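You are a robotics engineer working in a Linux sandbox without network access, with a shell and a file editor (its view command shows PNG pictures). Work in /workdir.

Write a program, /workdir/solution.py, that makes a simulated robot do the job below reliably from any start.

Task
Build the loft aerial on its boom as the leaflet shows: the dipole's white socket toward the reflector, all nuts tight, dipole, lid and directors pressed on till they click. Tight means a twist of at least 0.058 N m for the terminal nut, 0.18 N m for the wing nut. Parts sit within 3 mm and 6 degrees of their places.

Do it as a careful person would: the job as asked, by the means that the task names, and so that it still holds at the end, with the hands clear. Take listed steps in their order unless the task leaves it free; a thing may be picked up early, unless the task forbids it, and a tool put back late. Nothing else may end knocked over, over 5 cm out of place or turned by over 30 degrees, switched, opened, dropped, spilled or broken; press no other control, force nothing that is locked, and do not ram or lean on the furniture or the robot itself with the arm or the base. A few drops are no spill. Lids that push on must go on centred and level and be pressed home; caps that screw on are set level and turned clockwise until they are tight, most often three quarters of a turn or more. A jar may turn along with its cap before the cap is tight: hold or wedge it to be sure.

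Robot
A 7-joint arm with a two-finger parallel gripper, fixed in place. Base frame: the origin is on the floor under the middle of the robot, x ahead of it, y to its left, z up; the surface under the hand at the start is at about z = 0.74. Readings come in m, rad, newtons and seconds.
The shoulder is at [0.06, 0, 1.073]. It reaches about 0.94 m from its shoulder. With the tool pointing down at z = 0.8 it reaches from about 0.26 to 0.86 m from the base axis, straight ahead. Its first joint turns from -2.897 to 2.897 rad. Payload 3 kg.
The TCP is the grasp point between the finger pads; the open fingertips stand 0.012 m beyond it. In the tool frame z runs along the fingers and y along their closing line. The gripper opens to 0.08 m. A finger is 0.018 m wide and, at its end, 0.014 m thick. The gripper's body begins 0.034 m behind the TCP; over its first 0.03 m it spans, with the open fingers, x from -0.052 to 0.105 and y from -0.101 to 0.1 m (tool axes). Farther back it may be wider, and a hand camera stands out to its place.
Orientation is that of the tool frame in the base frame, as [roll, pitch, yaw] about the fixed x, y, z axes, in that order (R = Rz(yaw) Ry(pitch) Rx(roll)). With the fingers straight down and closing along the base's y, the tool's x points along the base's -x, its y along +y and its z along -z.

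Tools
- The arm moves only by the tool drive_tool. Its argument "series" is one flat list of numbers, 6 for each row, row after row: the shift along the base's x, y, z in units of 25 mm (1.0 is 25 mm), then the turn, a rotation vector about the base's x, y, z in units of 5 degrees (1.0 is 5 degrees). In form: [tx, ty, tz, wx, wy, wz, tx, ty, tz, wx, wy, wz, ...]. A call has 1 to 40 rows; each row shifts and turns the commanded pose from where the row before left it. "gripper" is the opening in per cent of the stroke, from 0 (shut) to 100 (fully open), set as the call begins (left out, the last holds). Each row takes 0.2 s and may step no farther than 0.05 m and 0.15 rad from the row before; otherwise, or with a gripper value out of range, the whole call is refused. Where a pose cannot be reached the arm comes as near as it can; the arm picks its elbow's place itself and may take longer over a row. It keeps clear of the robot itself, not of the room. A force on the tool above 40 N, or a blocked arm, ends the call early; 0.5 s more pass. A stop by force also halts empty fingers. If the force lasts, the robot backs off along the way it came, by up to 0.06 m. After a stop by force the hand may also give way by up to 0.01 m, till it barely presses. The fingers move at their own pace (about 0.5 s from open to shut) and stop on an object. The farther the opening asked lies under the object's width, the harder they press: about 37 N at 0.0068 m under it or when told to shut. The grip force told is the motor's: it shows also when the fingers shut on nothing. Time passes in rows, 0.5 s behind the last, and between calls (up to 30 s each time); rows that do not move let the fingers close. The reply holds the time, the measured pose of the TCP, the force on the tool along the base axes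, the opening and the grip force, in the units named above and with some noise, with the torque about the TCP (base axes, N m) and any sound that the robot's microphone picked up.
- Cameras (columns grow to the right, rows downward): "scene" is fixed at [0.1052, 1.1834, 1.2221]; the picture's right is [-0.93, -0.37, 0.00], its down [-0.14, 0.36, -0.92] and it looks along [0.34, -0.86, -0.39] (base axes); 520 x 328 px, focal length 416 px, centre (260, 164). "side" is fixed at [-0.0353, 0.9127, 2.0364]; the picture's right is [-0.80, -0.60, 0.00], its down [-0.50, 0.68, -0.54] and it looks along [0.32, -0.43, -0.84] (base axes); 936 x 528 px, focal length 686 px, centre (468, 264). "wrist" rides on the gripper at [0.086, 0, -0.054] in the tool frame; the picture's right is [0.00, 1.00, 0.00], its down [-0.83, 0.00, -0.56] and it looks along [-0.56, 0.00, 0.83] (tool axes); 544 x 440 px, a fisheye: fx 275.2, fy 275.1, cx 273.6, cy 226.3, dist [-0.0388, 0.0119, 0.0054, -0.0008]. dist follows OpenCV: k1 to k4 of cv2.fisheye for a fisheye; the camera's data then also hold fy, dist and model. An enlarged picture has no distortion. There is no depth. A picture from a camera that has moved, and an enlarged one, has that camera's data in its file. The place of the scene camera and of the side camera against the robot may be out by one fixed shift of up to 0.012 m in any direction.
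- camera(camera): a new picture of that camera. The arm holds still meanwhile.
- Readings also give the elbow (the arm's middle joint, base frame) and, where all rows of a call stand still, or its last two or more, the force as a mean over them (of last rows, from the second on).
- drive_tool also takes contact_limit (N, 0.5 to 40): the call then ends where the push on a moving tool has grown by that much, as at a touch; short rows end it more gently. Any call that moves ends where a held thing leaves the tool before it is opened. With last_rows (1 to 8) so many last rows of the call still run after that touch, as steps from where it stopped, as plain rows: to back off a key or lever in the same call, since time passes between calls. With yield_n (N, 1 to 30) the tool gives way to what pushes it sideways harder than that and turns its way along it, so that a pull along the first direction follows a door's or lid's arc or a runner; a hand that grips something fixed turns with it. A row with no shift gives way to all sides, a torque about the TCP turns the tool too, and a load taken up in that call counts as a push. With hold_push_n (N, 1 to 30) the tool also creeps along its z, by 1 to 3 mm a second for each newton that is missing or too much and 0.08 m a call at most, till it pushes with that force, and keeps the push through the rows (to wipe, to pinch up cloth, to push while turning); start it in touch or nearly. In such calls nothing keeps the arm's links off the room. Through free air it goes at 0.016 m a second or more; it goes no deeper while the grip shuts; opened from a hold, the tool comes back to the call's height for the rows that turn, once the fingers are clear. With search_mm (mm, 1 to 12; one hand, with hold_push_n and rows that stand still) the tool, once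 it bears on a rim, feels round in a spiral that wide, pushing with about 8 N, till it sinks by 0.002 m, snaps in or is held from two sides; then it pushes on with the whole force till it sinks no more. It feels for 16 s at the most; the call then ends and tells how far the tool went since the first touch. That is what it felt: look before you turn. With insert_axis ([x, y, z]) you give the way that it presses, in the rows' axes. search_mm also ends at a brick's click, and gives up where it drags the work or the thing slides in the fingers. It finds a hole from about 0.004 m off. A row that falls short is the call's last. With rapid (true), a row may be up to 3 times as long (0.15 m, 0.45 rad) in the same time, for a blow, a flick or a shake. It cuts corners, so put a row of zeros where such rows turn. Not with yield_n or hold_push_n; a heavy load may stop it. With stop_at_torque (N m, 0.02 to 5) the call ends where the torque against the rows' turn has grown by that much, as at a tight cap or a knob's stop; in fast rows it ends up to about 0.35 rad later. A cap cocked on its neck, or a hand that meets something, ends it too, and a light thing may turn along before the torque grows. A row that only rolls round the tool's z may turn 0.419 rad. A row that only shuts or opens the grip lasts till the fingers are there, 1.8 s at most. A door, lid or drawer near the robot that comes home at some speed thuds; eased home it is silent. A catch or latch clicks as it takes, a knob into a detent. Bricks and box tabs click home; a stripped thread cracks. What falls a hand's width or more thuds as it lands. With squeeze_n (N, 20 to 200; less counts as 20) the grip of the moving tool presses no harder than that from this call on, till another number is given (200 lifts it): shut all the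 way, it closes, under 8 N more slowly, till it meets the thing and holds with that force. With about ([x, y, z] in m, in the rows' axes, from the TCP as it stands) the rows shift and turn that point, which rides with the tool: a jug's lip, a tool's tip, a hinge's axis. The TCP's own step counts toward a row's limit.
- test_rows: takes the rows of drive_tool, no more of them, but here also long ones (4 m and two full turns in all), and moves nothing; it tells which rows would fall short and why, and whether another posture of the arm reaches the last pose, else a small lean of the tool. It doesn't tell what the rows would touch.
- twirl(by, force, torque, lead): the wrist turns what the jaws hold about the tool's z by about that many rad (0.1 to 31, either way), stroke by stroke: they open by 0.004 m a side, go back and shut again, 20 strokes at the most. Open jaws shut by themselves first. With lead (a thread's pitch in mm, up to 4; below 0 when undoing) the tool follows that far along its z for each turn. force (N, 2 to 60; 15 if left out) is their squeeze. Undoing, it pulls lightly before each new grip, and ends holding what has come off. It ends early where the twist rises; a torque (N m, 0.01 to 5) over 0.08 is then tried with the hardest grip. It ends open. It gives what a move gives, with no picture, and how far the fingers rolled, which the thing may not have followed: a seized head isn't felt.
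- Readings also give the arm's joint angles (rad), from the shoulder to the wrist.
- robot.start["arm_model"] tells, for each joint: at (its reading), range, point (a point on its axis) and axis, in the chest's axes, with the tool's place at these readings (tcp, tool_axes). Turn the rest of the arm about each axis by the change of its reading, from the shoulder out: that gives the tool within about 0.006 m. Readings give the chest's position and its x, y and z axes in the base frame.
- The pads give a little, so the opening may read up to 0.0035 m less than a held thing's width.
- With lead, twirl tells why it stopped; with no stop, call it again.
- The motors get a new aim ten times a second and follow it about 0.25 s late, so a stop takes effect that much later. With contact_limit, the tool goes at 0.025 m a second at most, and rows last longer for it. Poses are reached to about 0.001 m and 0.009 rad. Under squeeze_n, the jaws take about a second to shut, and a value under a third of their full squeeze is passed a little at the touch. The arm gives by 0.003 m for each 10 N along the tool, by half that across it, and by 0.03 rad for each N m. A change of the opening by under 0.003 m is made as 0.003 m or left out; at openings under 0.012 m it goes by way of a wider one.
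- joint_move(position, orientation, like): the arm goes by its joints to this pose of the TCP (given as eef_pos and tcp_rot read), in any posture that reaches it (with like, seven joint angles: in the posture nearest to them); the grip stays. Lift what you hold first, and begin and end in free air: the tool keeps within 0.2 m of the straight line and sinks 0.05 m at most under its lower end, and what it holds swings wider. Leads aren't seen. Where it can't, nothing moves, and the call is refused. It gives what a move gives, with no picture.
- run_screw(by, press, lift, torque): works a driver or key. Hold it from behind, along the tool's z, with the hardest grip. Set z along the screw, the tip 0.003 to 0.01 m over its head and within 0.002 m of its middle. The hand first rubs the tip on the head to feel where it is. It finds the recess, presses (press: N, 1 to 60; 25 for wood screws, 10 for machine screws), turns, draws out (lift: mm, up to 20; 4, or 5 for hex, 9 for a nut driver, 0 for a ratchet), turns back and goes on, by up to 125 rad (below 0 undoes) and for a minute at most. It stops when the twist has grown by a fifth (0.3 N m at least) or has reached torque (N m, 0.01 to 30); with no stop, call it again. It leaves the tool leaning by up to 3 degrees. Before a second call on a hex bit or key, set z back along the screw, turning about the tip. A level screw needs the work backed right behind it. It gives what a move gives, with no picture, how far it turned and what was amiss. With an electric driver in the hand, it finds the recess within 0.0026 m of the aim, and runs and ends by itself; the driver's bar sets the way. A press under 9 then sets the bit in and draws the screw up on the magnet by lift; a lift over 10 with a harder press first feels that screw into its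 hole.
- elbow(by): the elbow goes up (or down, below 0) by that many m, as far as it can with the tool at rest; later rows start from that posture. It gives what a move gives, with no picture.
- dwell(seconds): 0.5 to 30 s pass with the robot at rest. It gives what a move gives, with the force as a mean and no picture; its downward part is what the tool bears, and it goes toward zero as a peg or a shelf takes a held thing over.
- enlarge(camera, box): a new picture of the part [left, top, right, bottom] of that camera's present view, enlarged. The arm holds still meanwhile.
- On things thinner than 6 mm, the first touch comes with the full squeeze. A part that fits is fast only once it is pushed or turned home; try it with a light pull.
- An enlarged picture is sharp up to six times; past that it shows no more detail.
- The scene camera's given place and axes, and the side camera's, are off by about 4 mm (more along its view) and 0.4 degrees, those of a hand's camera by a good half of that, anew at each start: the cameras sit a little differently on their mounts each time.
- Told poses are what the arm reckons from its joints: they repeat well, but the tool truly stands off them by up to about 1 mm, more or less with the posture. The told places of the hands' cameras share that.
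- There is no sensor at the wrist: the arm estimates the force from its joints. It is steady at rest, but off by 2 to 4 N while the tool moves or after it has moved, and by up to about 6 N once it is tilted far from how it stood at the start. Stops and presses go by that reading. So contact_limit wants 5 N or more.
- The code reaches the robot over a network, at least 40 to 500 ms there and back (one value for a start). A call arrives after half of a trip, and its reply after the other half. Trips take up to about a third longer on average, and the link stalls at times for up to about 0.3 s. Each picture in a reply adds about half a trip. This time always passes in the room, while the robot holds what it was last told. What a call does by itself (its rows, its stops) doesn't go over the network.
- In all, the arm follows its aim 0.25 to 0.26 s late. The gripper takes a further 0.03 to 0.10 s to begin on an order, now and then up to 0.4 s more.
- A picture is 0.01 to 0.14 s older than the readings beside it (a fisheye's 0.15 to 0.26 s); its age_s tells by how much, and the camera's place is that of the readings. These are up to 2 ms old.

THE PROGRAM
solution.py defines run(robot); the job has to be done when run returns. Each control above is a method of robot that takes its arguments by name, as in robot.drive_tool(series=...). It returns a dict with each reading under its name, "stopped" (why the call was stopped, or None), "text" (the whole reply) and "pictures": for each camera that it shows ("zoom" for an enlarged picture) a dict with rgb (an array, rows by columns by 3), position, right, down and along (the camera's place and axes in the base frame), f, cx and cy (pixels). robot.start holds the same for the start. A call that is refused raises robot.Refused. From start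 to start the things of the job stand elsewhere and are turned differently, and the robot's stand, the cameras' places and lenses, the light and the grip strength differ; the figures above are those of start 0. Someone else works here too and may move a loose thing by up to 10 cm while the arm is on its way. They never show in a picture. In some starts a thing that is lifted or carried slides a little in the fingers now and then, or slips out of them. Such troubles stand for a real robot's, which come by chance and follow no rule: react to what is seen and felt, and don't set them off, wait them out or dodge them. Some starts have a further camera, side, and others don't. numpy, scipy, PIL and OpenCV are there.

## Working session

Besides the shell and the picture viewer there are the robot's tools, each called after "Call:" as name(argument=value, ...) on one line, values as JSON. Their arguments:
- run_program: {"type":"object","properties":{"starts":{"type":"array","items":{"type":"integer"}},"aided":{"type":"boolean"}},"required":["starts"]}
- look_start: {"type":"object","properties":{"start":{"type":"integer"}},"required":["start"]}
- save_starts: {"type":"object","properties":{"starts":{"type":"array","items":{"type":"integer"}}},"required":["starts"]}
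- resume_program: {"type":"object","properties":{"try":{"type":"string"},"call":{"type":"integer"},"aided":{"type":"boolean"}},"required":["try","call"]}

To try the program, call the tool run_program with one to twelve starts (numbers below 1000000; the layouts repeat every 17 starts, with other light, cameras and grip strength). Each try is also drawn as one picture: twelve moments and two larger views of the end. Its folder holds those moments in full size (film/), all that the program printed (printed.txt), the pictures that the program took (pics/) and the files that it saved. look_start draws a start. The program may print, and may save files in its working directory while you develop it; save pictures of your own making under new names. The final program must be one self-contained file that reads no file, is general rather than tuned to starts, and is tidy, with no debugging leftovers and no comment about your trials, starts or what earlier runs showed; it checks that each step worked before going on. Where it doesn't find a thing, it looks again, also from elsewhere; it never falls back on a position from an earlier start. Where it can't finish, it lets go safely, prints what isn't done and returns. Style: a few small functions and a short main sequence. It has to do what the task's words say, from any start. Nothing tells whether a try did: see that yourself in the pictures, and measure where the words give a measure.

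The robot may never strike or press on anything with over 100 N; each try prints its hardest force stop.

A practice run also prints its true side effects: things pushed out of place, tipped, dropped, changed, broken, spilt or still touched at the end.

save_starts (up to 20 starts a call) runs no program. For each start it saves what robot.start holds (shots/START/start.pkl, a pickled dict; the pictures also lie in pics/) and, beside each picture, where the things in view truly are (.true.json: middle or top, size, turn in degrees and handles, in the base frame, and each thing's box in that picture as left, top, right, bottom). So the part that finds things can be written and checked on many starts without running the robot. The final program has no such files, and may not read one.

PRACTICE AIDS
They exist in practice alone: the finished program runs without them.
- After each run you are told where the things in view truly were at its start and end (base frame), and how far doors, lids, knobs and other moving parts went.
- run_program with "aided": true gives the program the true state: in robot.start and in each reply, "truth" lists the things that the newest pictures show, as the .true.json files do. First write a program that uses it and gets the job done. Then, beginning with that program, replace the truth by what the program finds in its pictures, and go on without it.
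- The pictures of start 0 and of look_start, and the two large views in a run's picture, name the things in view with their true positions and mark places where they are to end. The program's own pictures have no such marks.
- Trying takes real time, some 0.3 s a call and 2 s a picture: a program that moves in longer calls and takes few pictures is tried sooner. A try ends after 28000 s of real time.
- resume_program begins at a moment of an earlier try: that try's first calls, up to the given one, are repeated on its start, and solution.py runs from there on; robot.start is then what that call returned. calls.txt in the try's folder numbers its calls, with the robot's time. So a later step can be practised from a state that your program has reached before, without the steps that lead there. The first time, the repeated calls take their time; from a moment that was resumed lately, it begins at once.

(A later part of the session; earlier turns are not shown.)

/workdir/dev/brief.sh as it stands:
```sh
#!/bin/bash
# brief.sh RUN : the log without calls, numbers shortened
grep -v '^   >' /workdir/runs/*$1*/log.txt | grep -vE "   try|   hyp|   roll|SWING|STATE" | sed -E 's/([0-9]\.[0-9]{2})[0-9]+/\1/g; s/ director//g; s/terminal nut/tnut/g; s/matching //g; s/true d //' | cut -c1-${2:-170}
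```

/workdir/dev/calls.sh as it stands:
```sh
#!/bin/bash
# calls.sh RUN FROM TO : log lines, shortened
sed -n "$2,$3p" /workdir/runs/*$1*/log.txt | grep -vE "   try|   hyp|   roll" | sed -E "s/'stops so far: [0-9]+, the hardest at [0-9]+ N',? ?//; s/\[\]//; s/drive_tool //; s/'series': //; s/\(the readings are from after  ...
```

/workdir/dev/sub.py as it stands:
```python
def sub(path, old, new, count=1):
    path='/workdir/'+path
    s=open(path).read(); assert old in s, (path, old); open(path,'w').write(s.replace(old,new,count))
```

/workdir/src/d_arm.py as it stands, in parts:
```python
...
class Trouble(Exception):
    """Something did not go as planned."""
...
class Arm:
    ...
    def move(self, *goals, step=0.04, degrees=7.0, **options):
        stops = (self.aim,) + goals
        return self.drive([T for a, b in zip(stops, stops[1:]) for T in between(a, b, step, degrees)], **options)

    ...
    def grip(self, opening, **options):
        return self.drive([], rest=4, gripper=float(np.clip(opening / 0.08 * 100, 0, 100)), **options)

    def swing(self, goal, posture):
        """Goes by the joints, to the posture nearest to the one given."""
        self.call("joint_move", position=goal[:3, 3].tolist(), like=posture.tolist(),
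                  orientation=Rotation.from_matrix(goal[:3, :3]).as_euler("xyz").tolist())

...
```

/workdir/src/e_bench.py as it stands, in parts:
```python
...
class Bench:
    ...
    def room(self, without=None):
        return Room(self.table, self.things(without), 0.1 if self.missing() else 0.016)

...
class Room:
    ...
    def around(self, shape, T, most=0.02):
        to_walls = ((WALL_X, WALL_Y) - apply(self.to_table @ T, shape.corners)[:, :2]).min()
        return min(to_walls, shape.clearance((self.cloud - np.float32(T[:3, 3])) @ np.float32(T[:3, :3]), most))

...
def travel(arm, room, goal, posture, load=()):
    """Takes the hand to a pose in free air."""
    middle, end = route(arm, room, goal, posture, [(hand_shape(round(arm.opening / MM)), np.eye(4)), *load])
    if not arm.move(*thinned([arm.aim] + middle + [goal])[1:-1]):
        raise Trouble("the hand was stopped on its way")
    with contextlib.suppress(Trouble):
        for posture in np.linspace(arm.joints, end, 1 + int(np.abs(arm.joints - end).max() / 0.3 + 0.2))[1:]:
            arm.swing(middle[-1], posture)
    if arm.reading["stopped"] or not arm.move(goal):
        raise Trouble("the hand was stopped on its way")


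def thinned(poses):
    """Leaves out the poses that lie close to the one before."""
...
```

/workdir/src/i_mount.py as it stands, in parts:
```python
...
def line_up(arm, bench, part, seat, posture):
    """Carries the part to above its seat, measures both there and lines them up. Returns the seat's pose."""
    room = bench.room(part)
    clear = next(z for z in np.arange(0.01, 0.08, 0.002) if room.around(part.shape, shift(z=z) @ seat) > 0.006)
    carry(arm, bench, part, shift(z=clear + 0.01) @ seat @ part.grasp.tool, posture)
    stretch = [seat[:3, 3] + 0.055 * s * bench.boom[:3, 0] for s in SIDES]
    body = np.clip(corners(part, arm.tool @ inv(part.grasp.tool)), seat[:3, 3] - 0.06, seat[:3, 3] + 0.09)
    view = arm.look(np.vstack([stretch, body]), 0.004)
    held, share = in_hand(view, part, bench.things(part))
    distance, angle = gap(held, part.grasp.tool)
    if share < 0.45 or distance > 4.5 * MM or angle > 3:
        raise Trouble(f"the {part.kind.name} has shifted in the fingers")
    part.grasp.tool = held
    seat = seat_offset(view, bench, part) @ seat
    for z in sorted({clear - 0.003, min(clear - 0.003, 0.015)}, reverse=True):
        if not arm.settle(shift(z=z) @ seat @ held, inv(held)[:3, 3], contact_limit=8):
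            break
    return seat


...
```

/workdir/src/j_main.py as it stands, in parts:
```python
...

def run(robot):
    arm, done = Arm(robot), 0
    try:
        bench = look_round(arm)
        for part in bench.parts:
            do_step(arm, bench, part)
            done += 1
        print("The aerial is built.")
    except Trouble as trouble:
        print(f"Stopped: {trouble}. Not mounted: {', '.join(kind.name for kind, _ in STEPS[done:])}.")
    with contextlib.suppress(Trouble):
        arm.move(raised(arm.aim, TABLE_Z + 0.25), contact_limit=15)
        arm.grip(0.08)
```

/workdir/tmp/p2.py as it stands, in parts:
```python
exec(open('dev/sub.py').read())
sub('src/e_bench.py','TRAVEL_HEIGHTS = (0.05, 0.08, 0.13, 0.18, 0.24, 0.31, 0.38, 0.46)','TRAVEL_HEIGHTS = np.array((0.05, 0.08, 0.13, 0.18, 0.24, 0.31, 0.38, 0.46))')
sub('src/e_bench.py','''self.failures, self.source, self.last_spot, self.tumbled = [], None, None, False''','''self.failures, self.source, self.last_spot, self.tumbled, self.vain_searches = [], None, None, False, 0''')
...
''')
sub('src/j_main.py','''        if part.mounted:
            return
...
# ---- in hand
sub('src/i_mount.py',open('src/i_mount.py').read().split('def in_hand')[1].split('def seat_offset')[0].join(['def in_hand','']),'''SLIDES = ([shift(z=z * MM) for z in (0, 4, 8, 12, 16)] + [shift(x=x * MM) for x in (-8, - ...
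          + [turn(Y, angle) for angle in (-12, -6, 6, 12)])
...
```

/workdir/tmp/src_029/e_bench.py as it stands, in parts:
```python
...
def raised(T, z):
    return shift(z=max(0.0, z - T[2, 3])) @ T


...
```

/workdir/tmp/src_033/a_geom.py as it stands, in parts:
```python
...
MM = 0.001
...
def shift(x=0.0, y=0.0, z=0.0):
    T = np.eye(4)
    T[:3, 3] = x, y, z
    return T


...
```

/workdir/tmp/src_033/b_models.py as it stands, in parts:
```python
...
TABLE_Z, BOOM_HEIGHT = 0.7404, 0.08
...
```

View /workdir/tmp/m.png

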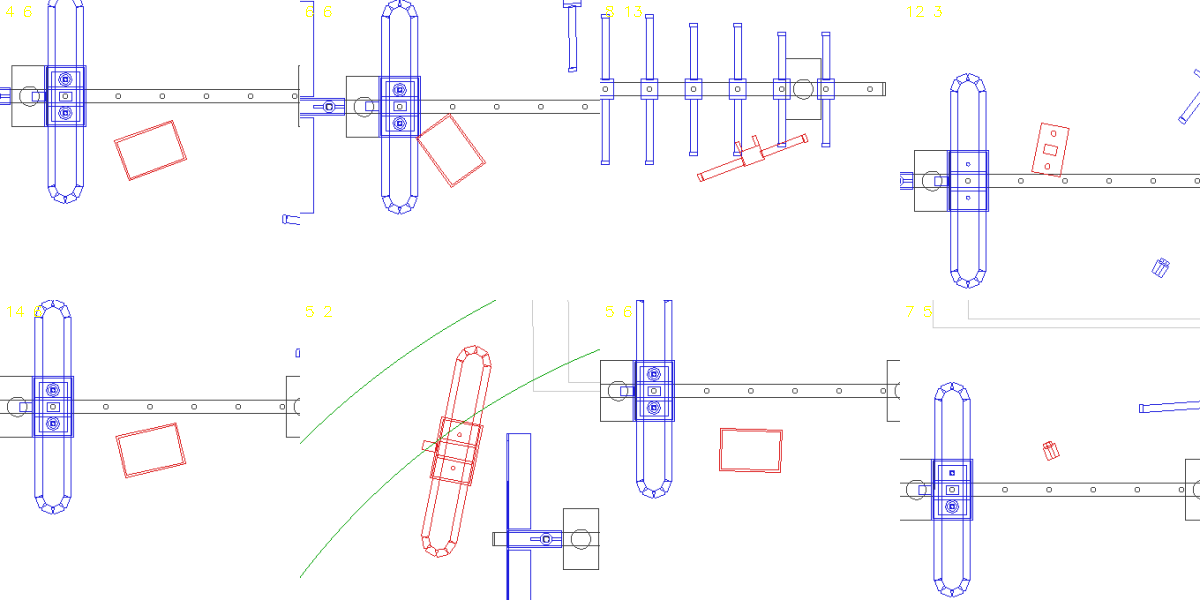

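```bash
cd /workdir; grep -h -B1 "TROUBLE the hand was stopped" runs/033_start{208,209,211}/log.txt | grep "   >" | sed -E 's/.* w //' | cut -c1-170 | head -4; python3 - <<'E'
exec(open('/workdir/dev/sub.py').read())
sub('src/j_main.py', '''def run(robot):
''', '''def withdraw(arm):
    """Sets down whatever the hand still holds, and takes the hand clear of the work."""
    if arm.opening > 0.3 * MM and arm.reading["grip_force"] > 5:
        arm.move(shift(z=TABLE_Z - arm.aim[2, 3]) @ arm.aim, step=0.01, contact_limit=6)
        arm.grip(arm.opening + 0.008)
    arm.move(raised(arm.aim, TABLE_Z + 0.25), contact_limit=15)


def run(robot):
''')
sub('src/j_main.py', '''        arm.move(raised(arm.aim, TABLE_Z + 0.25), contact_limit=15)
        arm.grip(0.08)
''', '''        withdraw(arm)
''')
sub('src/i_mount.py', 'clear = next(z for z in np.arange(0.01, 0.08, 0.002) if room.around(part.shape, shift(z=z) @ seat) > 0.006)', 'clear = next((z for z in np.arange(0.01, 0.08, 0.002) if room.around(part.shape, shift(z=z) @ seat) > 0.006), 0.08)')
sub('src/e_bench.py', '''    if not arm.move(*thinned([arm.aim] + middle + [goal])[1:-1]):
        raise Trouble("the hand was stopped on its way")
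    with contextlib.suppress(Trouble):
        for posture in np.linspace(arm.joints, end, 1 + int(np.abs(arm.joints - end).max() / 0.3 + 0.2))[1:]:
            arm.swing(middle[-1], posture)
    if arm.reading["stopped"] or not arm.move(goal):
        raise Trouble("the hand was stopped on its way")
''', '''    if arm.move(*thinned([arm.aim] + middle + [goal])[1:-1]):
        with contextlib.suppress(Trouble):
            for posture in np.linspace(arm.joints, end, 1 + int(np.abs(arm.joints - end).max() / 0.3 + 0.2))[1:]:
                arm.swing(middle[-1], posture)
        if not arm.reading["stopped"] and arm.move(goal):
            return
    raise Trouble(f"a move fell short ({(arm.reading['stopped'] or 'out of reach').split(';')[0]})")
''')
E
dev/build.sh dev/log.py dev/main.py
```

```text
0.0 34.1 stopped in row 22: the held thing left the tool; the commanded pose is now the measured one ['stopped in row 22: the held thing left the tool; the commanded pose
0.0 19.9 stopped in row 4: the held thing left the tool; the commanded pose is now the measured one ['stopped in row 4: the held thing left the tool; the commanded pose i
0.0 20.5 stopped in row 12: the held thing left the tool; the commanded pose is now the measured one ['stopped in row 12: the held thing left the tool; the commanded pose
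0.0 22.7 stopped in row 15: the held thing left the tool; the commanded pose is now the measured one ['stopped in row 15: the held thing left the tool; the commanded pose
1838 solution.py
```

Call:
run_program(starts=[223,224,225,226,227,228,229,230,231,232,233,234], aided=true)

```text
start 223: the program ran to its end; ended at 513 s after 254 calls; force stops 0; side effects: none; picture: runs/034_start223/film.png
truly, at the start (base frame, m): matching board middle [0.417, 0.592, 0.747], turned -106.0 degrees; reflector screen middle [-0.066, 0.815, 0.785], turned 142.0 degrees; long director middle [0.293, 0.369, 0.75], turned -114.0 degrees; long director middle [0.632, 0.354, 0.75], turned 51.0 degrees; medium director middle [0.477, 0.302, 0.75], turned -40.0 degrees; medium director middle [0.633, 0.241, 0.754], turned 48.0 degrees; short director middle [0.534, 0.179, 0.75], turned -124.0 degrees; short director middle [0.645, 0.289, 0.754], turned 45.0 degrees; short director middle [0.781, 0.498, 0.75], turned 86.0 degrees; folded dipole middle [0.149, 0.757, 0.758], turned 138.0 degrees; terminal nut middle [0.403, 0.477, 0.747], turned -133.0 degrees; terminal nut middle [0.455, 0.45, 0.747], turned 93.0 degrees; junction lid middle [0.284, 0.696, 0.755], turned 132.0 degrees; wing nut middle [0.153, 0.411, 0.747], turned 161.0 degrees
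truly, at the end (base frame, m): matching board middle [0.478, 0.536, 0.747], turned -106.0 degrees; reflector screen middle [0.17, 0.636, 0.825], turned -45.0 degrees; long director middle [0.293, 0.369, 0.75], turned -114.0 degrees; long director middle [0.632, 0.354, 0.75], turned 51.0 degrees; medium director middle [0.548, 0.067, 0.75], turned 60.0 degrees; medium director middle [0.633, 0.241, 0.754], turned 48.0 degrees; short director middle [0.534, 0.179, 0.75], turned -124.0 degrees; short director middle [0.645, 0.289, 0.754], turned 45.0 degrees; short director middle [0.781, 0.498, 0.75], turned 86.0 degrees; folded dipole middle [0.149, 0.757, 0.758], turned 138.0 degrees; terminal nut middle [0.519, 0.463, 0.747], turned -133.0 degrees; terminal nut middle [0.36, 0.252, 0.747], turned 45.0 degrees; junction lid middle [-0.033, 0.646, 0.755], turned 173.0 degrees; wing nut middle [0.153, 0.411, 0.747], turned 161.0 degrees
Starting again: the camera cannot get a sight of the place.
Starting again: the camera cannot get a sight of the place.
Starting again: the camera cannot get a sight of the place.
Starting again: the camera cannot get a sight of the place.
Starting again: the lid touched down early.
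Starting again: the hand cannot get at the blue director.
Starting again: the hand cannot get at the blue director.
Starting again: the hand cannot get at the blue director.
Starting again: the hand cannot get at the blue director.
Starting again: the hand cannot get at the blue director.
Starting again: the hand cannot get at the blue director.
Starting again: the hand cannot get at the blue director.
Starting again: the hand cannot get at the blue director.
Starting again: the camera cannot get a sight of the place.
Starting again: the camera cannot get a sight of the place.
Starting again: the camera cannot get a sight of the place.
Starting again: the camera cannot get a sight of the place.
Starting again: the camera cannot get a sight of the place.
Starting again: the camera cannot get a sight of the place.
Starting again: the camera cannot get a sight of the place.
Starting again: the camera cannot get a sight of the place.
Starting again: the camera cannot get a sight of the place.
Starting again: the camera cannot get a sight of the place.
Starting again: the camera cannot get a sight of the place.
Starting again: the camera cannot get a sight of the place.
Starting again: the camera cannot get a sight of the place.
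Starting again: the camera cannot get a sight of the place.
Starting again: the camera cannot get a sight of the place.
Starting again: the camera cannot get a sight of the place.
Starting again: the camera cannot get a sight of the place.
Starting again: the camera cannot get a sight of the place.
Starting again: the camera cannot get a sight of the place.
Starting again: the camera cannot get a sight of the place.
Stopped: the wing nut could not be mounted. Not mounted: wing nut, dipole, matching board, terminal nut, terminal nut, lid, red director, red director, yellow director, yellow director, blue director, blue director, blue director.

start 224: the program ran to its end; ended at 1263 s after 608 calls; force stops 0; side effects: none; picture: runs/034_start224/film.png
truly, at the start (base frame, m): matching board middle [0.37, 0.529, 0.747], turned 139.0 degrees; reflector screen middle [0.081, 0.827, 0.785], turned -63.0 degrees; long director middle [0.624, 0.08, 0.75], turned -135.0 degrees; long director middle [0.722, 0.407, 0.75], turned -5.0 degrees; medium director middle [0.454, 0.193, 0.75], turned -41.0 degrees; medium director middle [0.709, 0.246, 0.75], turned -141.0 degrees; short director middle [0.264, 0.304, 0.75], turned -83.0 degrees; short director middle [0.494, 0.408, 0.75], turned -108.0 degrees; short director middle [0.597, -0.012, 0.75], turned -147.0 degrees; folded dipole middle [0.079, 0.606, 0.758], turned -61.0 degrees; terminal nut middle [0.127, 0.458, 0.747], turned -92.0 degrees; terminal nut middle [0.531, 0.053, 0.747], turned 140.0 degrees; junction lid middle [0.214, 0.403, 0.755], turned 146.0 degrees; wing nut middle [0.35, 0.63, 0.747], turned -87.0 degrees; aerial leaflet middle [0.528, 0.653, 0.873], turned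 -48.0 degrees
truly, at the end (base frame, m): matching board middle [0.421, 0.492, 0.747], turned 99.0 degrees; reflector screen middle [0.068, 0.867, 0.771], turned 80.0 degrees; long director middle [0.624, 0.08, 0.75], turned -135.0 degrees; long director middle [0.722, 0.407, 0.75], turned -5.0 degrees; medium director middle [0.421, 0.126, 0.754], turned -82.0 degrees; medium director middle [0.709, 0.246, 0.75], turned -141.0 degrees; short director middle [0.591, 0.181, 0.754], turned 57.0 degrees; short director middle [0.494, 0.408, 0.75], turned -108.0 degrees; short director middle [0.597, -0.012, 0.75], turned -147.0 degrees; folded dipole middle [0.079, 0.606, 0.758], turned -61.0 degrees; terminal nut middle [-0.031, 0.633, 0.747], turned -91.0 degrees; terminal nut middle [0.531, 0.053, 0.747], turned 140.0 degrees; junction lid middle [0.04, 0.703, 0.755], turned 126.0 degrees; wing nut middle [0.35, 0.63, 0.747], turned -87.0 degrees; aerial leaflet middle [0.528, 0.653, 0.873], turned -48.0 degrees
Starting again: a move fell short (stopped in row 4: the held thing left the tool).
Starting again: the reflector was not found.
Starting again: the reflector was not found.
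Stopped: the reflector could not be mounted. Not mounted: reflector, wing nut, dipole, matching board, terminal nut, terminal nut, lid, red director, red director, yellow director, yellow director, blue director, blue director, blue director.

start 225: the program ran to its end; ended at 2465 s after 1046 calls; force stops 0; side effects: none; picture: runs/034_start225/film.png
truly, at the start (base frame, m): matching board middle [0.407, 0.509, 0.747], turned -69.0 degrees; reflector screen middle [-0.04, 0.802, 0.785], turned 144.0 degrees; long director middle [0.596, 0.267, 0.754], turned 69.0 degrees; long director middle [0.471, 0.131, 0.75], turned -135.0 degrees; medium director middle [0.315, 0.267, 0.75], turned 37.0 degrees; medium director middle [0.567, 0.174, 0.75], turned 50.0 degrees; short director middle [0.43, 0.328, 0.754], turned 77.0 degrees; short director middle [0.677, 0.495, 0.75], turned -153.0 degrees; short director middle [0.351, 0.544, 0.75], turned 132.0 degrees; folded dipole middle [0.267, 0.691, 0.758], turned -125.0 degrees; terminal nut middle [0.202, 0.381, 0.747], turned -176.0 degrees; terminal nut middle [0.251, 0.527, 0.747], turned 94.0 degrees; junction lid middle [0.282, 0.411, 0.755], turned -154.0 degrees; wing nut middle [0.021, 0.587, 0.747], turned -161.0 degrees
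truly, at the end (base frame, m): matching board middle [0.202, 0.604, 0.843], turned -45.0 degrees; reflector screen middle [0.135, 0.671, 0.825], turned -45.0 degrees; long director middle [0.244, 0.562, 0.823], turned 135.0 degrees; long director middle [0.279, 0.527, 0.823], turned -45.0 degrees; medium director middle [0.315, 0.491, 0.823], turned -45.0 degrees; medium director middle [0.35, 0.456, 0.823], turned -45.0 degrees; short director middle [0.385, 0.421, 0.823], turned -45.0 degrees; short director middle [0.456, 0.35, 0.823], turned -45.0 degrees; short director middle [0.421, 0.385, 0.823], turned 135.0 degrees; folded dipole middle [0.197, 0.61, 0.826], turned -45.0 degrees; terminal nut middle [0.215, 0.618, 0.847], turned -19.0 degrees; terminal nut middle [0.188, 0.591, 0.847], turned 61.0 degrees; junction lid middle [0.202, 0.605, 0.847], turned 135.0 degrees; wing nut middle [0.145, 0.661, 0.832], turned 114.0 degrees
Starting again: a move fell short (stopped in row 31: the held thing left the tool).
Starting again: the red director is not where it was.
Starting again: a move fell short (stopped in row 2: the held thing left the tool).
Starting again: the yellow director touched down early.
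Starting again: a move fell short (stopped in row 23: the held thing left the tool).
Starting again: a move fell short (stopped in row 19: the held thing left the tool).
Starting again: a move fell short (stopped in row 13: the held thing left the tool).
The aerial is built.

start 226: the program ran to its end; ended at 2574 s after 1034 calls; force stops 0; side effects: ae director2 on the floor; picture: runs/034_start226/film.png
truly, at the start (base frame, m): matching board middle [0.331, 0.56, 0.747], turned -15.0 degrees; reflector screen middle [-0.025, 0.671, 0.785], turned 47.0 degrees; long director middle [0.571, 0.115, 0.75], turned 55.0 degrees; long director middle [0.746, 0.324, 0.75], turned 178.0 degrees; medium director middle [0.485, 0.066, 0.754], turned 51.0 degrees; medium director middle [0.621, 0.247, 0.754], turned 29.0 degrees; short director middle [0.468, 0.24, 0.75], turned -44.0 degrees; short director middle [0.622, 0.413, 0.75], turned -26.0 degrees; short director middle [0.367, 0.304, 0.75], turned -74.0 degrees; folded dipole middle [0.174, 0.778, 0.758], turned -61.0 degrees; terminal nut middle [0.258, 0.338, 0.747], turned 103.0 degrees; terminal nut middle [0.372, 0.463, 0.747], turned -131.0 degrees; junction lid middle [0.315, 0.424, 0.755], turned -125.0 degrees; wing nut middle [0.109, 0.539, 0.747], turned 69.0 degrees
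truly, at the end (base frame, m): matching board middle [0.237, 0.57, 0.843], turned -44.0 degrees; reflector screen middle [0.171, 0.636, 0.825], turned -45.0 degrees; long director middle [0.279, 0.527, 0.823], turned -45.0 degrees; long director middle [0.315, 0.491, 0.823], turned -45.0 degrees; medium director middle [0.082, -0.53, 0.01], turned 92.0 degrees; medium director middle [0.35, 0.456, 0.823], turned -45.0 degrees; short director middle [0.468, 0.24, 0.75], turned -44.0 degrees; short director middle [0.622, 0.413, 0.75], turned -26.0 degrees; short director middle [0.367, 0.304, 0.75], turned -74.0 degrees; folded dipole middle [0.232, 0.574, 0.826], turned -45.0 degrees; terminal nut middle [0.25, 0.583, 0.847], turned -101.0 degrees; terminal nut middle [0.223, 0.556, 0.847], turned -51.0 degrees; junction lid middle [0.237, 0.569, 0.847], turned -45.0 degrees; wing nut middle [0.18, 0.626, 0.832], turned -116.0 degrees; aerial leaflet middle [0.506, 0.674, 0.873], turned -45.0 degrees
Starting again: a move fell short (stopped in row 6: the held thing left the tool).
Starting again: the matching board touched down early.
Starting again: the lid has shifted in the fingers.
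Starting again: a move fell short (stopped in row 7: the held thing left the tool).
Starting again: the yellow director was not found.
Starting again: the yellow director was not found.
Stopped: the yellow director could not be mounted. Not mounted: yellow director, blue director, blue director, blue director.

start 227: the program ran to its end; ended at 2008 s after 875 calls; force stops 0; side effects: none; picture: runs/034_start227/film.png
truly, at the start (base frame, m): matching board middle [0.415, 0.031, 0.747], turned -98.0 degrees; reflector screen middle [0.648, 0.531, 0.785], turned -98.0 degrees; long director middle [0.649, 0.047, 0.75], turned 31.0 degrees; long director middle [0.628, -0.316, 0.75], turned 1.0 degrees; medium director middle [0.4, -0.368, 0.75], turned 178.0 degrees; medium director middle [0.516, -0.321, 0.75], turned -3.0 degrees; short director middle [0.459, -0.331, 0.754], turned -2.0 degrees; short director middle [0.784, -0.221, 0.75], turned -124.0 degrees; short director middle [0.407, -0.175, 0.75], turned 176.0 degrees; folded dipole middle [0.644, 0.267, 0.758], turned 27.0 degrees; terminal nut middle [0.48, -0.124, 0.747], turned 121.0 degrees; terminal nut middle [0.651, -0.127, 0.747], turned -93.0 degrees; junction lid middle [0.429, 0.131, 0.755], turned 138.0 degrees; wing nut middle [0.474, 0.382, 0.747], turned 58.0 degrees
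truly, at the end (base frame, m): matching board middle [0.57, 0.186, 0.843], turned -90.0 degrees; reflector screen middle [0.57, 0.278, 0.825], turned -90.0 degrees; long director middle [0.57, 0.125, 0.823], turned 90.0 degrees; long director middle [0.57, 0.075, 0.823], turned 90.0 degrees; medium director middle [0.57, -0.025, 0.823], turned 90.0 degrees; medium director middle [0.57, 0.025, 0.823], turned 90.0 degrees; short director middle [0.57, -0.075, 0.823], turned 90.0 degrees; short director middle [0.57, -0.175, 0.823], turned -90.0 degrees; short director middle [0.57, -0.125, 0.823], turned 90.0 degrees; folded dipole middle [0.57, 0.192, 0.826], turned -90.0 degrees; terminal nut middle [0.589, 0.185, 0.847], turned 154.0 degrees; terminal nut middle [0.551, 0.185, 0.847], turned 151.0 degrees; junction lid middle [0.57, 0.185, 0.847], turned 90.0 degrees; wing nut middle [0.57, 0.265, 0.832], turned -137.0 degrees
Starting again: the terminal nut is not where it was.
The aerial is built.

start 228: the program ran to its end; ended at 1818 s after 922 calls; force stops 1, the hardest at 40 N; side effects: none; picture: runs/034_start228/film.png
truly, at the start (base frame, m): matching board middle [0.442, 0.209, 0.747], turned -156.0 degrees; reflector screen middle [0.271, 0.706, 0.785], turned -21.0 degrees; long director middle [0.556, 0.015, 0.75], turned -140.0 degrees; long director middle [0.664, 0.224, 0.75], turned -131.0 degrees; medium director middle [0.593, -0.105, 0.75], turned 41.0 degrees; medium director middle [0.755, 0.004, 0.75], turned 33.0 degrees; short director middle [0.71, -0.053, 0.75], turned -144.0 degrees; short director middle [0.813, 0.035, 0.75], turned 46.0 degrees; short director middle [0.541, 0.174, 0.75],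 turned -39.0 degrees; folded dipole middle [0.268, 0.481, 0.758], turned 130.0 degrees; terminal nut middle [0.821, 0.157, 0.747], turned 109.0 degrees; terminal nut middle [0.581, 0.316, 0.747], turned -81.0 degrees; junction lid middle [0.463, 0.325, 0.755], turned -85.0 degrees; wing nut middle [0.449, 0.041, 0.747], turned 159.0 degrees
truly, at the end (base frame, m): matching board middle [0.402, 0.138, 0.747], turned -30.0 degrees; reflector screen middle [0.311, 0.424, 0.825], turned -45.0 degrees; long director middle [0.556, 0.015, 0.75], turned -140.0 degrees; long director middle [0.664, 0.224, 0.75], turned -131.0 degrees; medium director middle [0.593, -0.105, 0.75], turned 41.0 degrees; medium director middle [0.755, 0.004, 0.75], turned 33.0 degrees; short director middle [0.71, -0.053, 0.75], turned -144.0 degrees; short director middle [0.813, 0.035, 0.75], turned 46.0 degrees; short director middle [0.642, -0.074, 0.75], turned 41.0 degrees; folded dipole middle [0.31, 0.458, 0.758], turned 128.0 degrees; terminal nut middle [0.821, 0.157, 0.747], turned 109.0 degrees; terminal nut middle [0.581, 0.316, 0.747], turned -81.0 degrees; junction lid middle [0.095, 0.532, 0.755], turned -81.0 degrees; wing nut middle [0.322, 0.414, 0.832], turned 77.0 degrees; aerial leaflet middle [0.711, 0.422, 0.873], turned -45.0 degrees
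Starting again: the lid is not where it was.
Starting again: the grip on the dipole missed.
Starting again: the hand cannot get at the dipole.
Starting again: the hand cannot get at the dipole.
Starting again: the hand cannot get at the dipole.
Starting again: the dipole was not found.
Starting again: the hand cannot get at the dipole.
Starting again: the hand cannot get at the dipole.
Starting again: the hand cannot get at the dipole.
Starting again: the hand cannot get at the dipole.
Starting again: the hand cannot get at the dipole.
Starting again: the hand cannot get at the dipole.
Starting again: the hand cannot get at the dipole.
Starting again: the hand cannot get at the dipole.
Starting again: the dipole was not found.
Starting again: the hand cannot get at the dipole.
Starting again: the hand cannot get at the dipole.
Starting again: the hand cannot get at the dipole.
Starting again: the hand cannot get at the dipole.
Starting again: the hand cannot get at the dipole.
Starting again: the dipole was not found.
Stopped: the dipole could not be mounted. Not mounted: dipole, matching board, terminal nut, terminal nut, lid, red director, red director, yellow director, yellow director, blue director, blue director, blue director.

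start 229: the program ran to its end; ended at 2285 s after 1018 calls; force stops 0; side effects: none; picture: runs/034_start229/film.png
truly, at the start (base frame, m): matching board middle [0.324, 0.602, 0.747], turned 74.0 degrees; reflector screen middle [-0.022, 0.831, 0.785], turned 154.0 degrees; long director middle [0.614, 0.141, 0.75], turned 165.0 degrees; long director middle [0.824, 0.354, 0.75], turned 115.0 degrees; medium director middle [0.456, 0.088, 0.75], turned 54.0 degrees; medium director middle [0.256, 0.446, 0.75], turned 9.0 degrees; short director middle [0.514, 0.221, 0.75], turned 139.0 degrees; short director middle [0.554, 0.384, 0.75], turned 151.0 degrees; short director middle [0.36, 0.283, 0.75], turned -155.0 degrees; folded dipole middle [0.051, 0.724, 0.758], turned 141.0 degrees; terminal nut middle [0.085, 0.506, 0.747], turned -14.0 degrees; terminal nut middle [0.488, 0.264, 0.747], turned 113.0 degrees; junction lid middle [0.214, 0.713, 0.755], turned 43.0 degrees; wing nut middle [0.094, 0.583, 0.747], turned -84.0 degrees; aerial leaflet middle [0.55, 0.681, 0.873], turned -39.0 degrees
truly, at the end (base frame, m): matching board middle [0.238, 0.569, 0.843], turned 135.0 degrees; reflector screen middle [0.171, 0.635, 0.825], turned -45.0 degrees; long director middle [0.315, 0.491, 0.823], turned 135.0 degrees; long director middle [0.279, 0.527, 0.823], turned -45.0 degrees; medium director middle [0.385, 0.421, 0.823], turned 135.0 degrees; medium director middle [0.35, 0.456, 0.823], turned -45.0 degrees; short director middle [0.421, 0.385, 0.823], turned 134.0 degrees; short director middle [0.491, 0.315, 0.823], turned -45.0 degrees; short director middle [0.456, 0.35, 0.823], turned 135.0 degrees; folded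 dipole middle [0.232, 0.574, 0.826], turned -45.0 degrees; terminal nut middle [0.224, 0.556, 0.847], turned -3.0 degrees; terminal nut middle [0.25, 0.583, 0.847], turned -127.0 degrees; junction lid middle [0.237, 0.569, 0.847], turned 135.0 degrees; wing nut middle [0.18, 0.626, 0.832], turned 77.0 degrees; aerial leaflet middle [0.55, 0.681, 0.873], turned -39.0 degrees
Starting again: a move fell short (out of reach).
Starting again: a move fell short (out of reach).
Starting again: a move fell short (out of reach).
Starting again: a move fell short (out of reach).
The aerial is built.

start 230: the program ran to its end; ended at 2227 s after 876 calls; force stops 0; side effects: none; picture: runs/034_start230/film.png
truly, at the start (base frame, m): matching board middle [0.592, 0.094, 0.747], turned -68.0 degrees; reflector screen middle [0.474, 0.564, 0.785], turned -90.0 degrees; long director middle [0.516, -0.318, 0.75], turned -151.0 degrees; long director middle [0.657, -0.25, 0.75], turned -9.0 degrees; medium director middle [0.407, -0.268, 0.754], turned 6.0 degrees; medium director middle [0.592, -0.117, 0.75], turned -86.0 degrees; short director middle [0.59, -0.012, 0.75], turned 150.0 degrees; short director middle [0.608, -0.224, 0.754], turned 1.0 degrees; short director middle [0.409, -0.102, 0.75], turned -29.0 degrees; folded dipole middle [0.582, 0.383, 0.758], turned -161.0 degrees; terminal nut middle [0.442, 0.3, 0.747], turned 23.0 degrees; terminal nut middle [0.337, -0.079, 0.747], turned 84.0 degrees; junction lid middle [0.451, 0.097, 0.755], turned -108.0 degrees; wing nut middle [0.349, 0.25, 0.747], turned -9.0 degrees
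truly, at the end (base frame, m): matching board middle [0.519, 0.234, 0.843], turned -90.0 degrees; reflector screen middle [0.52, 0.329, 0.825], turned -90.0 degrees; long director middle [0.52, 0.125, 0.823], turned -90.0 degrees; long director middle [0.52, 0.175, 0.823], turned -90.0 degrees; medium director middle [0.52, 0.075, 0.823], turned -90.0 degrees; medium director middle [0.52, 0.025, 0.823], turned -90.0 degrees; short director middle [0.52, -0.125, 0.823], turned 90.0 degrees; short director middle [0.52, -0.025, 0.823], turned -90.0 degrees; short director middle [0.52, -0.075, 0.823], turned 90.0 degrees; folded dipole middle [0.52, 0.242, 0.826], turned -90.0 degrees; terminal nut middle [0.501, 0.235, 0.847], turned -6.0 degrees; terminal nut middle [0.539, 0.235, 0.847], turned -11.0 degrees; junction lid middle [0.52, 0.235, 0.847], turned 90.0 degrees; wing nut middle [0.52, 0.315, 0.832], turned -138.0 degrees; aerial leaflet middle [0.784, 0.082, 0.873], turned -91.0 degrees
Starting again: a move fell short (stopped in row 22: the held thing left the tool).
Starting again: a move fell short (stopped in row 10: the held thing left the tool).
The aerial is built.

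start 231: the program ran to its end; ended at 2152 s after 831 calls; force stops 1, the hardest at 40 N; side effects: none; picture: runs/034_start231/film.png
truly, at the start (base frame, m): matching board middle [0.398, 0.57, 0.747], turned -17.0 degrees; reflector screen middle [-0.06, 0.82, 0.785], turned 115.0 degrees; long director middle [0.505, 0.169, 0.754], turned 25.0 degrees; long director middle [0.753, 0.383, 0.75], turned 149.0 degrees; medium director middle [0.452, 0.026, 0.75], turned -123.0 degrees; medium director middle [0.499, 0.282, 0.754], turned 46.0 degrees; short director middle [0.45, 0.464, 0.75], turned -40.0 degrees; short director middle [0.592, 0.265, 0.754], turned 43.0 degrees; short director middle [0.278, 0.253, 0.75], turned 102.0 degrees; folded dipole middle [0.052, 0.691, 0.758], turned 122.0 degrees; terminal nut middle [0.332, 0.145, 0.747], turned 129.0 degrees; terminal nut middle [0.291, 0.39, 0.747], turned 115.0 degrees; junction lid middle [0.266, 0.604, 0.755], turned 129.0 degrees; wing nut middle [0.248, 0.438, 0.747], turned 111.0 degrees
truly, at the end (base frame, m): matching board middle [0.166, 0.57, 0.843], turned 135.0 degrees; reflector screen middle [0.1, 0.635, 0.825], turned -45.0 degrees; long director middle [0.208, 0.527, 0.823], turned -45.0 degrees; long director middle [0.244, 0.492, 0.823], turned 135.0 degrees; medium director middle [0.314, 0.421, 0.823], turned 135.0 degrees; medium director middle [0.279, 0.456, 0.823], turned -45.0 degrees; short director middle [0.421, 0.315, 0.823], turned -45.0 degrees; short director middle [0.35, 0.386, 0.823], turned -45.0 degrees; short director middle [0.385, 0.35, 0.823], turned -45.0 degrees; folded dipole middle [0.161, 0.574, 0.826], turned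 -45.0 degrees; terminal nut middle [0.153, 0.556, 0.847], turned 127.0 degrees; terminal nut middle [0.179, 0.583, 0.847], turned -88.0 degrees; junction lid middle [0.166, 0.569, 0.847], turned 135.0 degrees; wing nut middle [0.109, 0.626, 0.832], turned -81.0 degrees; aerial leaflet middle [0.51, 0.684, 0.873], turned -43.0 degrees
Starting again: a move fell short (stopped in row 2: the force on the tool passed its limit at 40 N (the readings are from after the stop)).
Starting again: a move fell short (stopped in row 3: the held thing left the tool).
Starting again: the yellow director is not where it was.
The aerial is built.

start 232: the program ran to its end; ended at 2368 s after 967 calls; force stops 0; side effects: none; picture: runs/034_start232/film.png
truly, at the start (base frame, m): matching board middle [0.382, -0.485, 0.747], turned 139.0 degrees; reflector screen middle [0.361, 0.279, 0.785], turned -134.0 degrees; long director middle [0.477, -0.572, 0.754], turned 4.0 degrees; long director middle [0.662, -0.618, 0.75], turned -93.0 degrees; medium director middle [0.302, -0.52, 0.754], turned -5.0 degrees; medium director middle [0.531, -0.506, 0.75], turned 180.0 degrees; short director middle [0.387, -0.625, 0.75], turned -140.0 degrees; short director middle [0.363, -0.303, 0.75], turned -66.0 degrees; short director middle [0.647, -0.4, 0.75], turned 118.0 degrees; folded dipole middle [0.495, -0.089, 0.758], turned 164.0 degrees; terminal nut middle [0.515, -0.259, 0.747], turned 132.0 degrees; terminal nut middle [0.402, -0.409, 0.747], turned -128.0 degrees; junction lid middle [0.605, -0.256, 0.755], turned -10.0 degrees; wing nut middle [0.335, 0.013, 0.747], turned -111.0 degrees
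truly, at the end (base frame, m): matching board middle [0.469, -0.064, 0.843], turned 90.0 degrees; reflector screen middle [0.47, 0.029, 0.825], turned -90.0 degrees; long director middle [0.47, -0.125, 0.823], turned -90.0 degrees; long director middle [0.47, -0.175, 0.823], turned 90.0 degrees; medium director middle [0.47, -0.225, 0.823], turned 90.0 degrees; medium director middle [0.47, -0.275, 0.823], turned 90.0 degrees; short director middle [0.47, -0.325, 0.823], turned -90.0 degrees; short director middle [0.47, -0.375, 0.823], turned 90.0 degrees; short director middle [0.47, -0.425, 0.823], turned -90.0 degrees; folded dipole middle [0.47, -0.058, 0.826], turned -90.0 degrees; terminal nut middle [0.489, -0.065, 0.847], turned 7.0 degrees; terminal nut middle [0.451, -0.065, 0.847], turned 72.0 degrees; junction lid middle [0.47, -0.065, 0.847], turned 90.0 degrees; wing nut middle [0.47, 0.015, 0.832], turned -142.0 degrees
Starting again: the dipole did not come up with the hand.
Starting again: a move fell short (stopped in row 18: the held thing left the tool).
Starting again: the wing nut has shifted in the fingers.
Starting again: a move fell short (stopped in row 8: the held thing left the tool).
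The aerial is built.

start 233: the program ran to its end; ended at 2005 s after 882 calls; force stops 0; side effects: none; picture: runs/034_start233/film.png
truly, at the start (base frame, m): matching board middle [0.463, 0.367, 0.747], turned -83.0 degrees; reflector screen middle [0.132, 0.756, 0.785], turned 149.0 degrees; long director middle [0.559, -0.089, 0.75], turned -136.0 degrees; long director middle [0.787, 0.226, 0.75], turned -13.0 degrees; medium director middle [0.593, 0.105, 0.75], turned -135.0 degrees; medium director middle [0.655, 0.117, 0.754], turned 51.0 degrees; short director middle [0.589, 0.322, 0.75], turned -82.0 degrees; short director middle [0.714, 0.137, 0.75], turned -140.0 degrees; short director middle [0.5, 0.08, 0.754], turned 36.0 degrees; folded dipole middle [0.165, 0.598, 0.758], turned -44.0 degrees; terminal nut middle [0.466, 0.039, 0.747], turned 59.0 degrees; terminal nut middle [0.393, 0.204, 0.747], turned -77.0 degrees; junction lid middle [0.182, 0.337, 0.755], turned 20.0 degrees; wing nut middle [0.319, 0.386, 0.747], turned -31.0 degrees
truly, at the end (base frame, m): matching board middle [0.306, 0.428, 0.843], turned -45.0 degrees; reflector screen middle [0.241, 0.495, 0.825], turned -45.0 degrees; long director middle [0.35, 0.385, 0.823], turned -45.0 degrees; long director middle [0.385, 0.35, 0.823], turned -45.0 degrees; medium director middle [0.456, 0.279, 0.823], turned -45.0 degrees; medium director middle [0.421, 0.315, 0.823], turned -45.0 degrees; short director middle [0.562, 0.173, 0.824], turned -45.0 degrees; short director middle [0.527, 0.209, 0.823], turned -45.0 degrees; short director middle [0.491, 0.244, 0.823], turned 135.0 degrees; folded dipole middle [0.303, 0.433, 0.826],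 turned -45.0 degrees; terminal nut middle [0.294, 0.414, 0.847], turned -19.0 degrees; terminal nut middle [0.321, 0.441, 0.847], turned -59.0 degrees; junction lid middle [0.308, 0.428, 0.847], turned 135.0 degrees; wing nut middle [0.251, 0.484, 0.832], turned 80.0 degrees
Starting again: the red director is not where it was.
The aerial is built.

start 234: the program ran to its end; ended at 2737 s after 989 calls; force stops 0; side effects: none; picture: runs/034_start234/film.png
truly, at the start (base frame, m): matching board middle [0.64, 0.139, 0.747], turned -116.0 degrees; reflector screen middle [0.721, 0.631, 0.785], turned 112.0 degrees; long director middle [0.656, 0.012, 0.75], turned 34.0 degrees; long director middle [0.891, -0.323, 0.75], turned 162.0 degrees; medium director middle [0.553, -0.255, 0.75], turned -176.0 degrees; medium director middle [0.786, -0.307, 0.75], turned -157.0 degrees; short director middle [0.605, -0.19, 0.754], turned 0.0 degrees; short director middle [0.781, 0.118, 0.75], turned -158.0 degrees; short director middle [0.721, -0.12, 0.75], turned -106.0 degrees; folded dipole middle [0.715, 0.447, 0.758], turned 81.0 degrees; terminal nut middle [0.818, 0.244, 0.747], turned -174.0 degrees; terminal nut middle [0.674, -0.234, 0.747], turned -171.0 degrees; junction lid middle [0.611, 0.252, 0.755], turned 147.0 degrees; wing nut middle [0.536, 0.28, 0.747], turned -10.0 degrees
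truly, at the end (base frame, m): matching board middle [0.721, 0.285, 0.843], turned -90.0 degrees; reflector screen middle [0.72, 0.379, 0.825], turned -90.0 degrees; long director middle [0.752, -0.186, 0.755], turned 42.0 degrees; long director middle [0.585, 0.111, 0.754], turned 144.0 degrees; medium director middle [0.553, -0.255, 0.75], turned -176.0 degrees; medium director middle [0.584, 0.032, 0.754], turned 142.0 degrees; short director middle [0.585, -0.071, 0.754], turned -41.0 degrees; short director middle [0.606, -0.372, 0.75], turned 107.0 degrees; short director middle [0.702, -0.179, 0.75], turned -83.0 degrees; folded dipole middle [0.72, 0.292, 0.826], turned -90.0 degrees; terminal nut middle [0.701, 0.285, 0.847], turned 105.0 degrees; junction lid middle [0.72, 0.285, 0.847], turned 90.0 degrees; wing nut middle [0.72, 0.365, 0.832], turned -135.0 degrees; aerial leaflet middle [0.997, 0.045, 0.873], turned -101.0 degrees
Starting again: the red director touched down early.
Starting again: the terminal nut is not where it was.
Starting again: the grip on the red director missed.
Starting again: the red director is not where it was.
Starting again: the blue director is not where it was.
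Starting again: the blue director is not where it was.
Starting again: the blue director is not where it was.
Starting again: the blue director is not where it was.
Starting again: the hand cannot get at the red director.
Starting again: the hand cannot get at the red director.
Starting again: the hand cannot get at the red director.
Starting again: the hand cannot get at the red director.
Starting again: the hand cannot get at the red director.
Starting again: the hand cannot get at the red director.
Starting again: the hand cannot get at the red director.
Starting again: the hand cannot get at the red director.
Starting again: the hand cannot get at the red director.
Starting again: the hand cannot get at the red director.
Stopped: the red director could not be mounted. Not mounted: red director, red director, yellow director, yellow director, blue director, blue director, blue director.
```

```bash
cd /workdir; dev/brief.sh 034_start223 170 | awk '/STEP 0/{f=1} f' | grep -v "^standoff\|^gripped" | head -50 | uniq -c | cut -c5-
```

```text
  1 ==== STEP 0 reflector t 86.5
  1 locate 17 wing nut as yellow False q 0.0 sight 0.0 edges 0.0 moved 40.29 up 1.0 [[177.5, 269.6, 4.9] tilt 90 yaw -40.0 vs 140.0]
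  1 found wing nut 0.36 0.90 0.81 [[545.6, 219.1, 0.4] tilt 90 yaw 161.0 vs 43.6]
  1 survey 18 missing []
  4 TROUBLE the camera cannot get a sight of the place
  1 locate 19 board as board True q 0.92 sight 0.99 edges 1.0 moved 1.29 up 1.0 [[-0.3, 0.6, 0.3] tilt 0 yaw -106.0 vs 73.6]
  1 PREP board hold 1 twist 0 margin 0.00 lean 0.0 0.0 to [0.27, 0.14] tilt [0.0, 0.0]
  1 down [0.36, -0.38, 0.83]
  1 locate 21 board as board True q 0.92 sight 0.99 edges 1.0 moved 0.89 up 1.0 [[-1.5, -0.7, 0.3] tilt 0 yaw -106.0 vs 74.4]
  1 locate 22 tnut as tnut True q 0.92 sight 0.99 edges 0.87 moved 1.63 up 0.0 [[-1.2, 1.2, 0.6] tilt 90 yaw -133.0 vs -133.2]
  1 PREP tnut hold 7 twist 0 margin 0.00 lean -18.0 -18.0 to [0.36, 0.12] tilt [90.0, 90.0]
  1 down [-0.08, -0.29, 0.28]
  1 locate 24 tnut as tnut True q 0.93 sight 0.99 edges 0.89 moved 1.80 up 0.0 [[-1.9, 1.2, 0.6] tilt 90 yaw -133.0 vs -132.7]
  1 locate 25 tnut as tnut True q 0.92 sight 0.99 edges 0.85 moved 2.97 up 0.0 [[-0.8, 1.8, 0.6] tilt 90 yaw 93.0 vs 92.6]
  1 PREP tnut hold 6 twist 12.47 margin 0.00 lean -30.0 -30.0 to [0.38, -0.13] tilt [90.0, 90.0]
  1 down [0.07, -0.20, -0.31]
  1 locate 27 tnut as tnut True q 0.94 sight 0.99 edges 0.87 moved 2.93 up 0.0 [[0.8, -0.6, 0.6] tilt 90 yaw 45.0 vs 45.2]
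  1 locate 28 lid as lid True q 0.96 sight 0.99 edges 1.0 moved 1.25 up 1.0 [[-0.2, -0.6, 0.5] tilt 0 yaw 132.0 vs 132.6]
  1 PREP lid hold 0 twist 0 margin 0.00 lean 0.0 0.0 to [-0.16, -0.13] tilt [0.0, 0.0]
  1 down [-0.18, -0.14, 16.73]
  1 TROUBLE the lid touched down early
  1 found lid 0.91 0.99 1.0 [[-1.2, 0.2, 0.5] tilt 0 yaw 173.0 vs 172.8]
  1 survey 30 missing []
  1 locate 31 yellow as yellow True q 0.72 sight 0.90 edges 0.88 moved 1.74 up 0.0 [[-1.7, 0.9, 0.4] tilt 90 yaw -40.0 vs -40.2]
  1 PREP yellow hold 15 twist 0 margin 0.00 lean 0.0 0.0 to [0.65, -0.13] tilt [90.0, 90.0]
  1    narrow 0.00 0.79
  1 down [0.05, -0.18, 0.68]
  1    narrow 0.00 0.91
  1 locate 33 yellow as yellow True q 0.63 sight 0.99 edges 0.94 moved 1.01 up 0.0 [[-1.1, 0.7, 0.4] tilt 90 yaw 60.0 vs 60.2]
  1 locate 34 blue as blue True q 0.60 sight 0.99 edges 0.88 moved 0.99 up 0.0 [[-1.7, -0.5, 0.4] tilt 90 yaw 86.0 vs 85.5]
  1 TROUBLE the hand cannot get at the blue
  1 locate 35 blue as blue True q 0.65 sight 0.99 edges 0.85 moved 0.16 up 0.0 [[-1.7, -0.7, 0.4] tilt 90 yaw 86.0 vs 85.6]
  1 TROUBLE the hand cannot get at the blue
  1 locate 36 blue as blue True q 0.64 sight 0.99 edges 0.88 moved 0.10 up 0.0 [[-1.8, -0.6, 0.4] tilt 90 yaw 86.0 vs 85.7]
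  1 TROUBLE the hand cannot get at the blue
  1 locate 37 blue as blue True q 0.64 sight 0.99 edges 0.85 moved 0.17 up 0.0 [[-1.7, -0.7, 0.4] tilt 90 yaw 86.0 vs 85.6]
  1 TROUBLE the hand cannot get at the blue
  1 locate 38 reflector as reflector True q 0.87 sight 0.99 edges 0.67 moved 0.62 up 1.0 [[-1.2, -0.1, 0.5] tilt 0 yaw 142.0 vs 142.0]
  1 MOUNT reflector hold 0 margin 0.00 q7 -2.46
  1 in hand 40 reflector 0.84 [-0.24, -0.49, -0.92] [-0.53, 0.18, -0.23] [[-1.3, -1.4, 1.1] tilt 0 yaw -45.0 vs -44.6] 
  1 seat 0.86 [-1.00, 0.85, 0.47]
  1    where [-0.16, 0.14, 41.18]
  1    where [-0.12, 0.14, 41.23]
  1    where [-1.20, 1.84, 1.27]
  1    where [-1.13, 1.77, 1.27]
  1 seated 41 reflector 0.89 [-0.74, -0.48, 0.78] [0.27, -0.48, -0.10] [[-0.8, -0.5, 0.5] tilt 0 yaw -45.0 vs -44.9]
  1 ==== STEP 1 wing nut t 445.2
```

```bash
cd /workdir; dev/brief.sh 034_start224 170 | awk '/MOUNT reflector/{f=1} f' | head -8; n=$(grep -n "held thing left" runs/034_start224/log.txt | head -1 | cut -d: -f1); dev/calls.sh 034_start224 $((n-3)) $((n+2)) 150; grep -A12 "held thing left" runs/034_start224/log.txt | grep -E "hyp|try" | cut -c1-250 | head
```

```text
   > 393.8 {4, gripper: 0.0, squeeze_n: 60} p [0.0681, 0.877, 0.7764] F [2.1, -0.4, -1.0] Tz -0.04 w 0.0193 43.9  
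gripped 19.3 19.4 [-0.2291, -0.1492, -0.0132]
   > 396.3 {6, cl: 12} p [0.0691, 0.877, 0.811] F [2.4, -0.4, -2.9] Tz -0.11 w 0.0193 44.3  
   > 398.1 {23} p [0.0651, 0.8713, 0.9205] F [2.1, 0.2, -0.7] Tz -0.21 w 0.0 22.7 stopped in row 4: the held thing left the tool; the commanded pose i
TROUBLE a move fell short (stopped in row 4: the held thing left the tool)
   > 400.5 {2, cl: 15} p [0.0648, 0.8717, 0.9608] F [2.8, 0.6, -2.9] Tz -0.08 w 0.0 22.3  
   hyp [('lid', 0, 0, 31.0, 0.8, 0.41, -2.2), ('ref', 0, 0, 31.4, 0.42, 0.21, -50.2)]
   try dipole False 0.3228 0.9989 0.0 [-0.2926, 0.1436]
   hyp []
   try lid False 0.1026 0.9998 0.0 [-0.4498, 0.0585]
   hyp [('lid', 0, 0, 33.5, 0.64, 0.44, -2.9), ('dip', 0, 0, 23.6, 0.33, 0.33, -7.1)]
```

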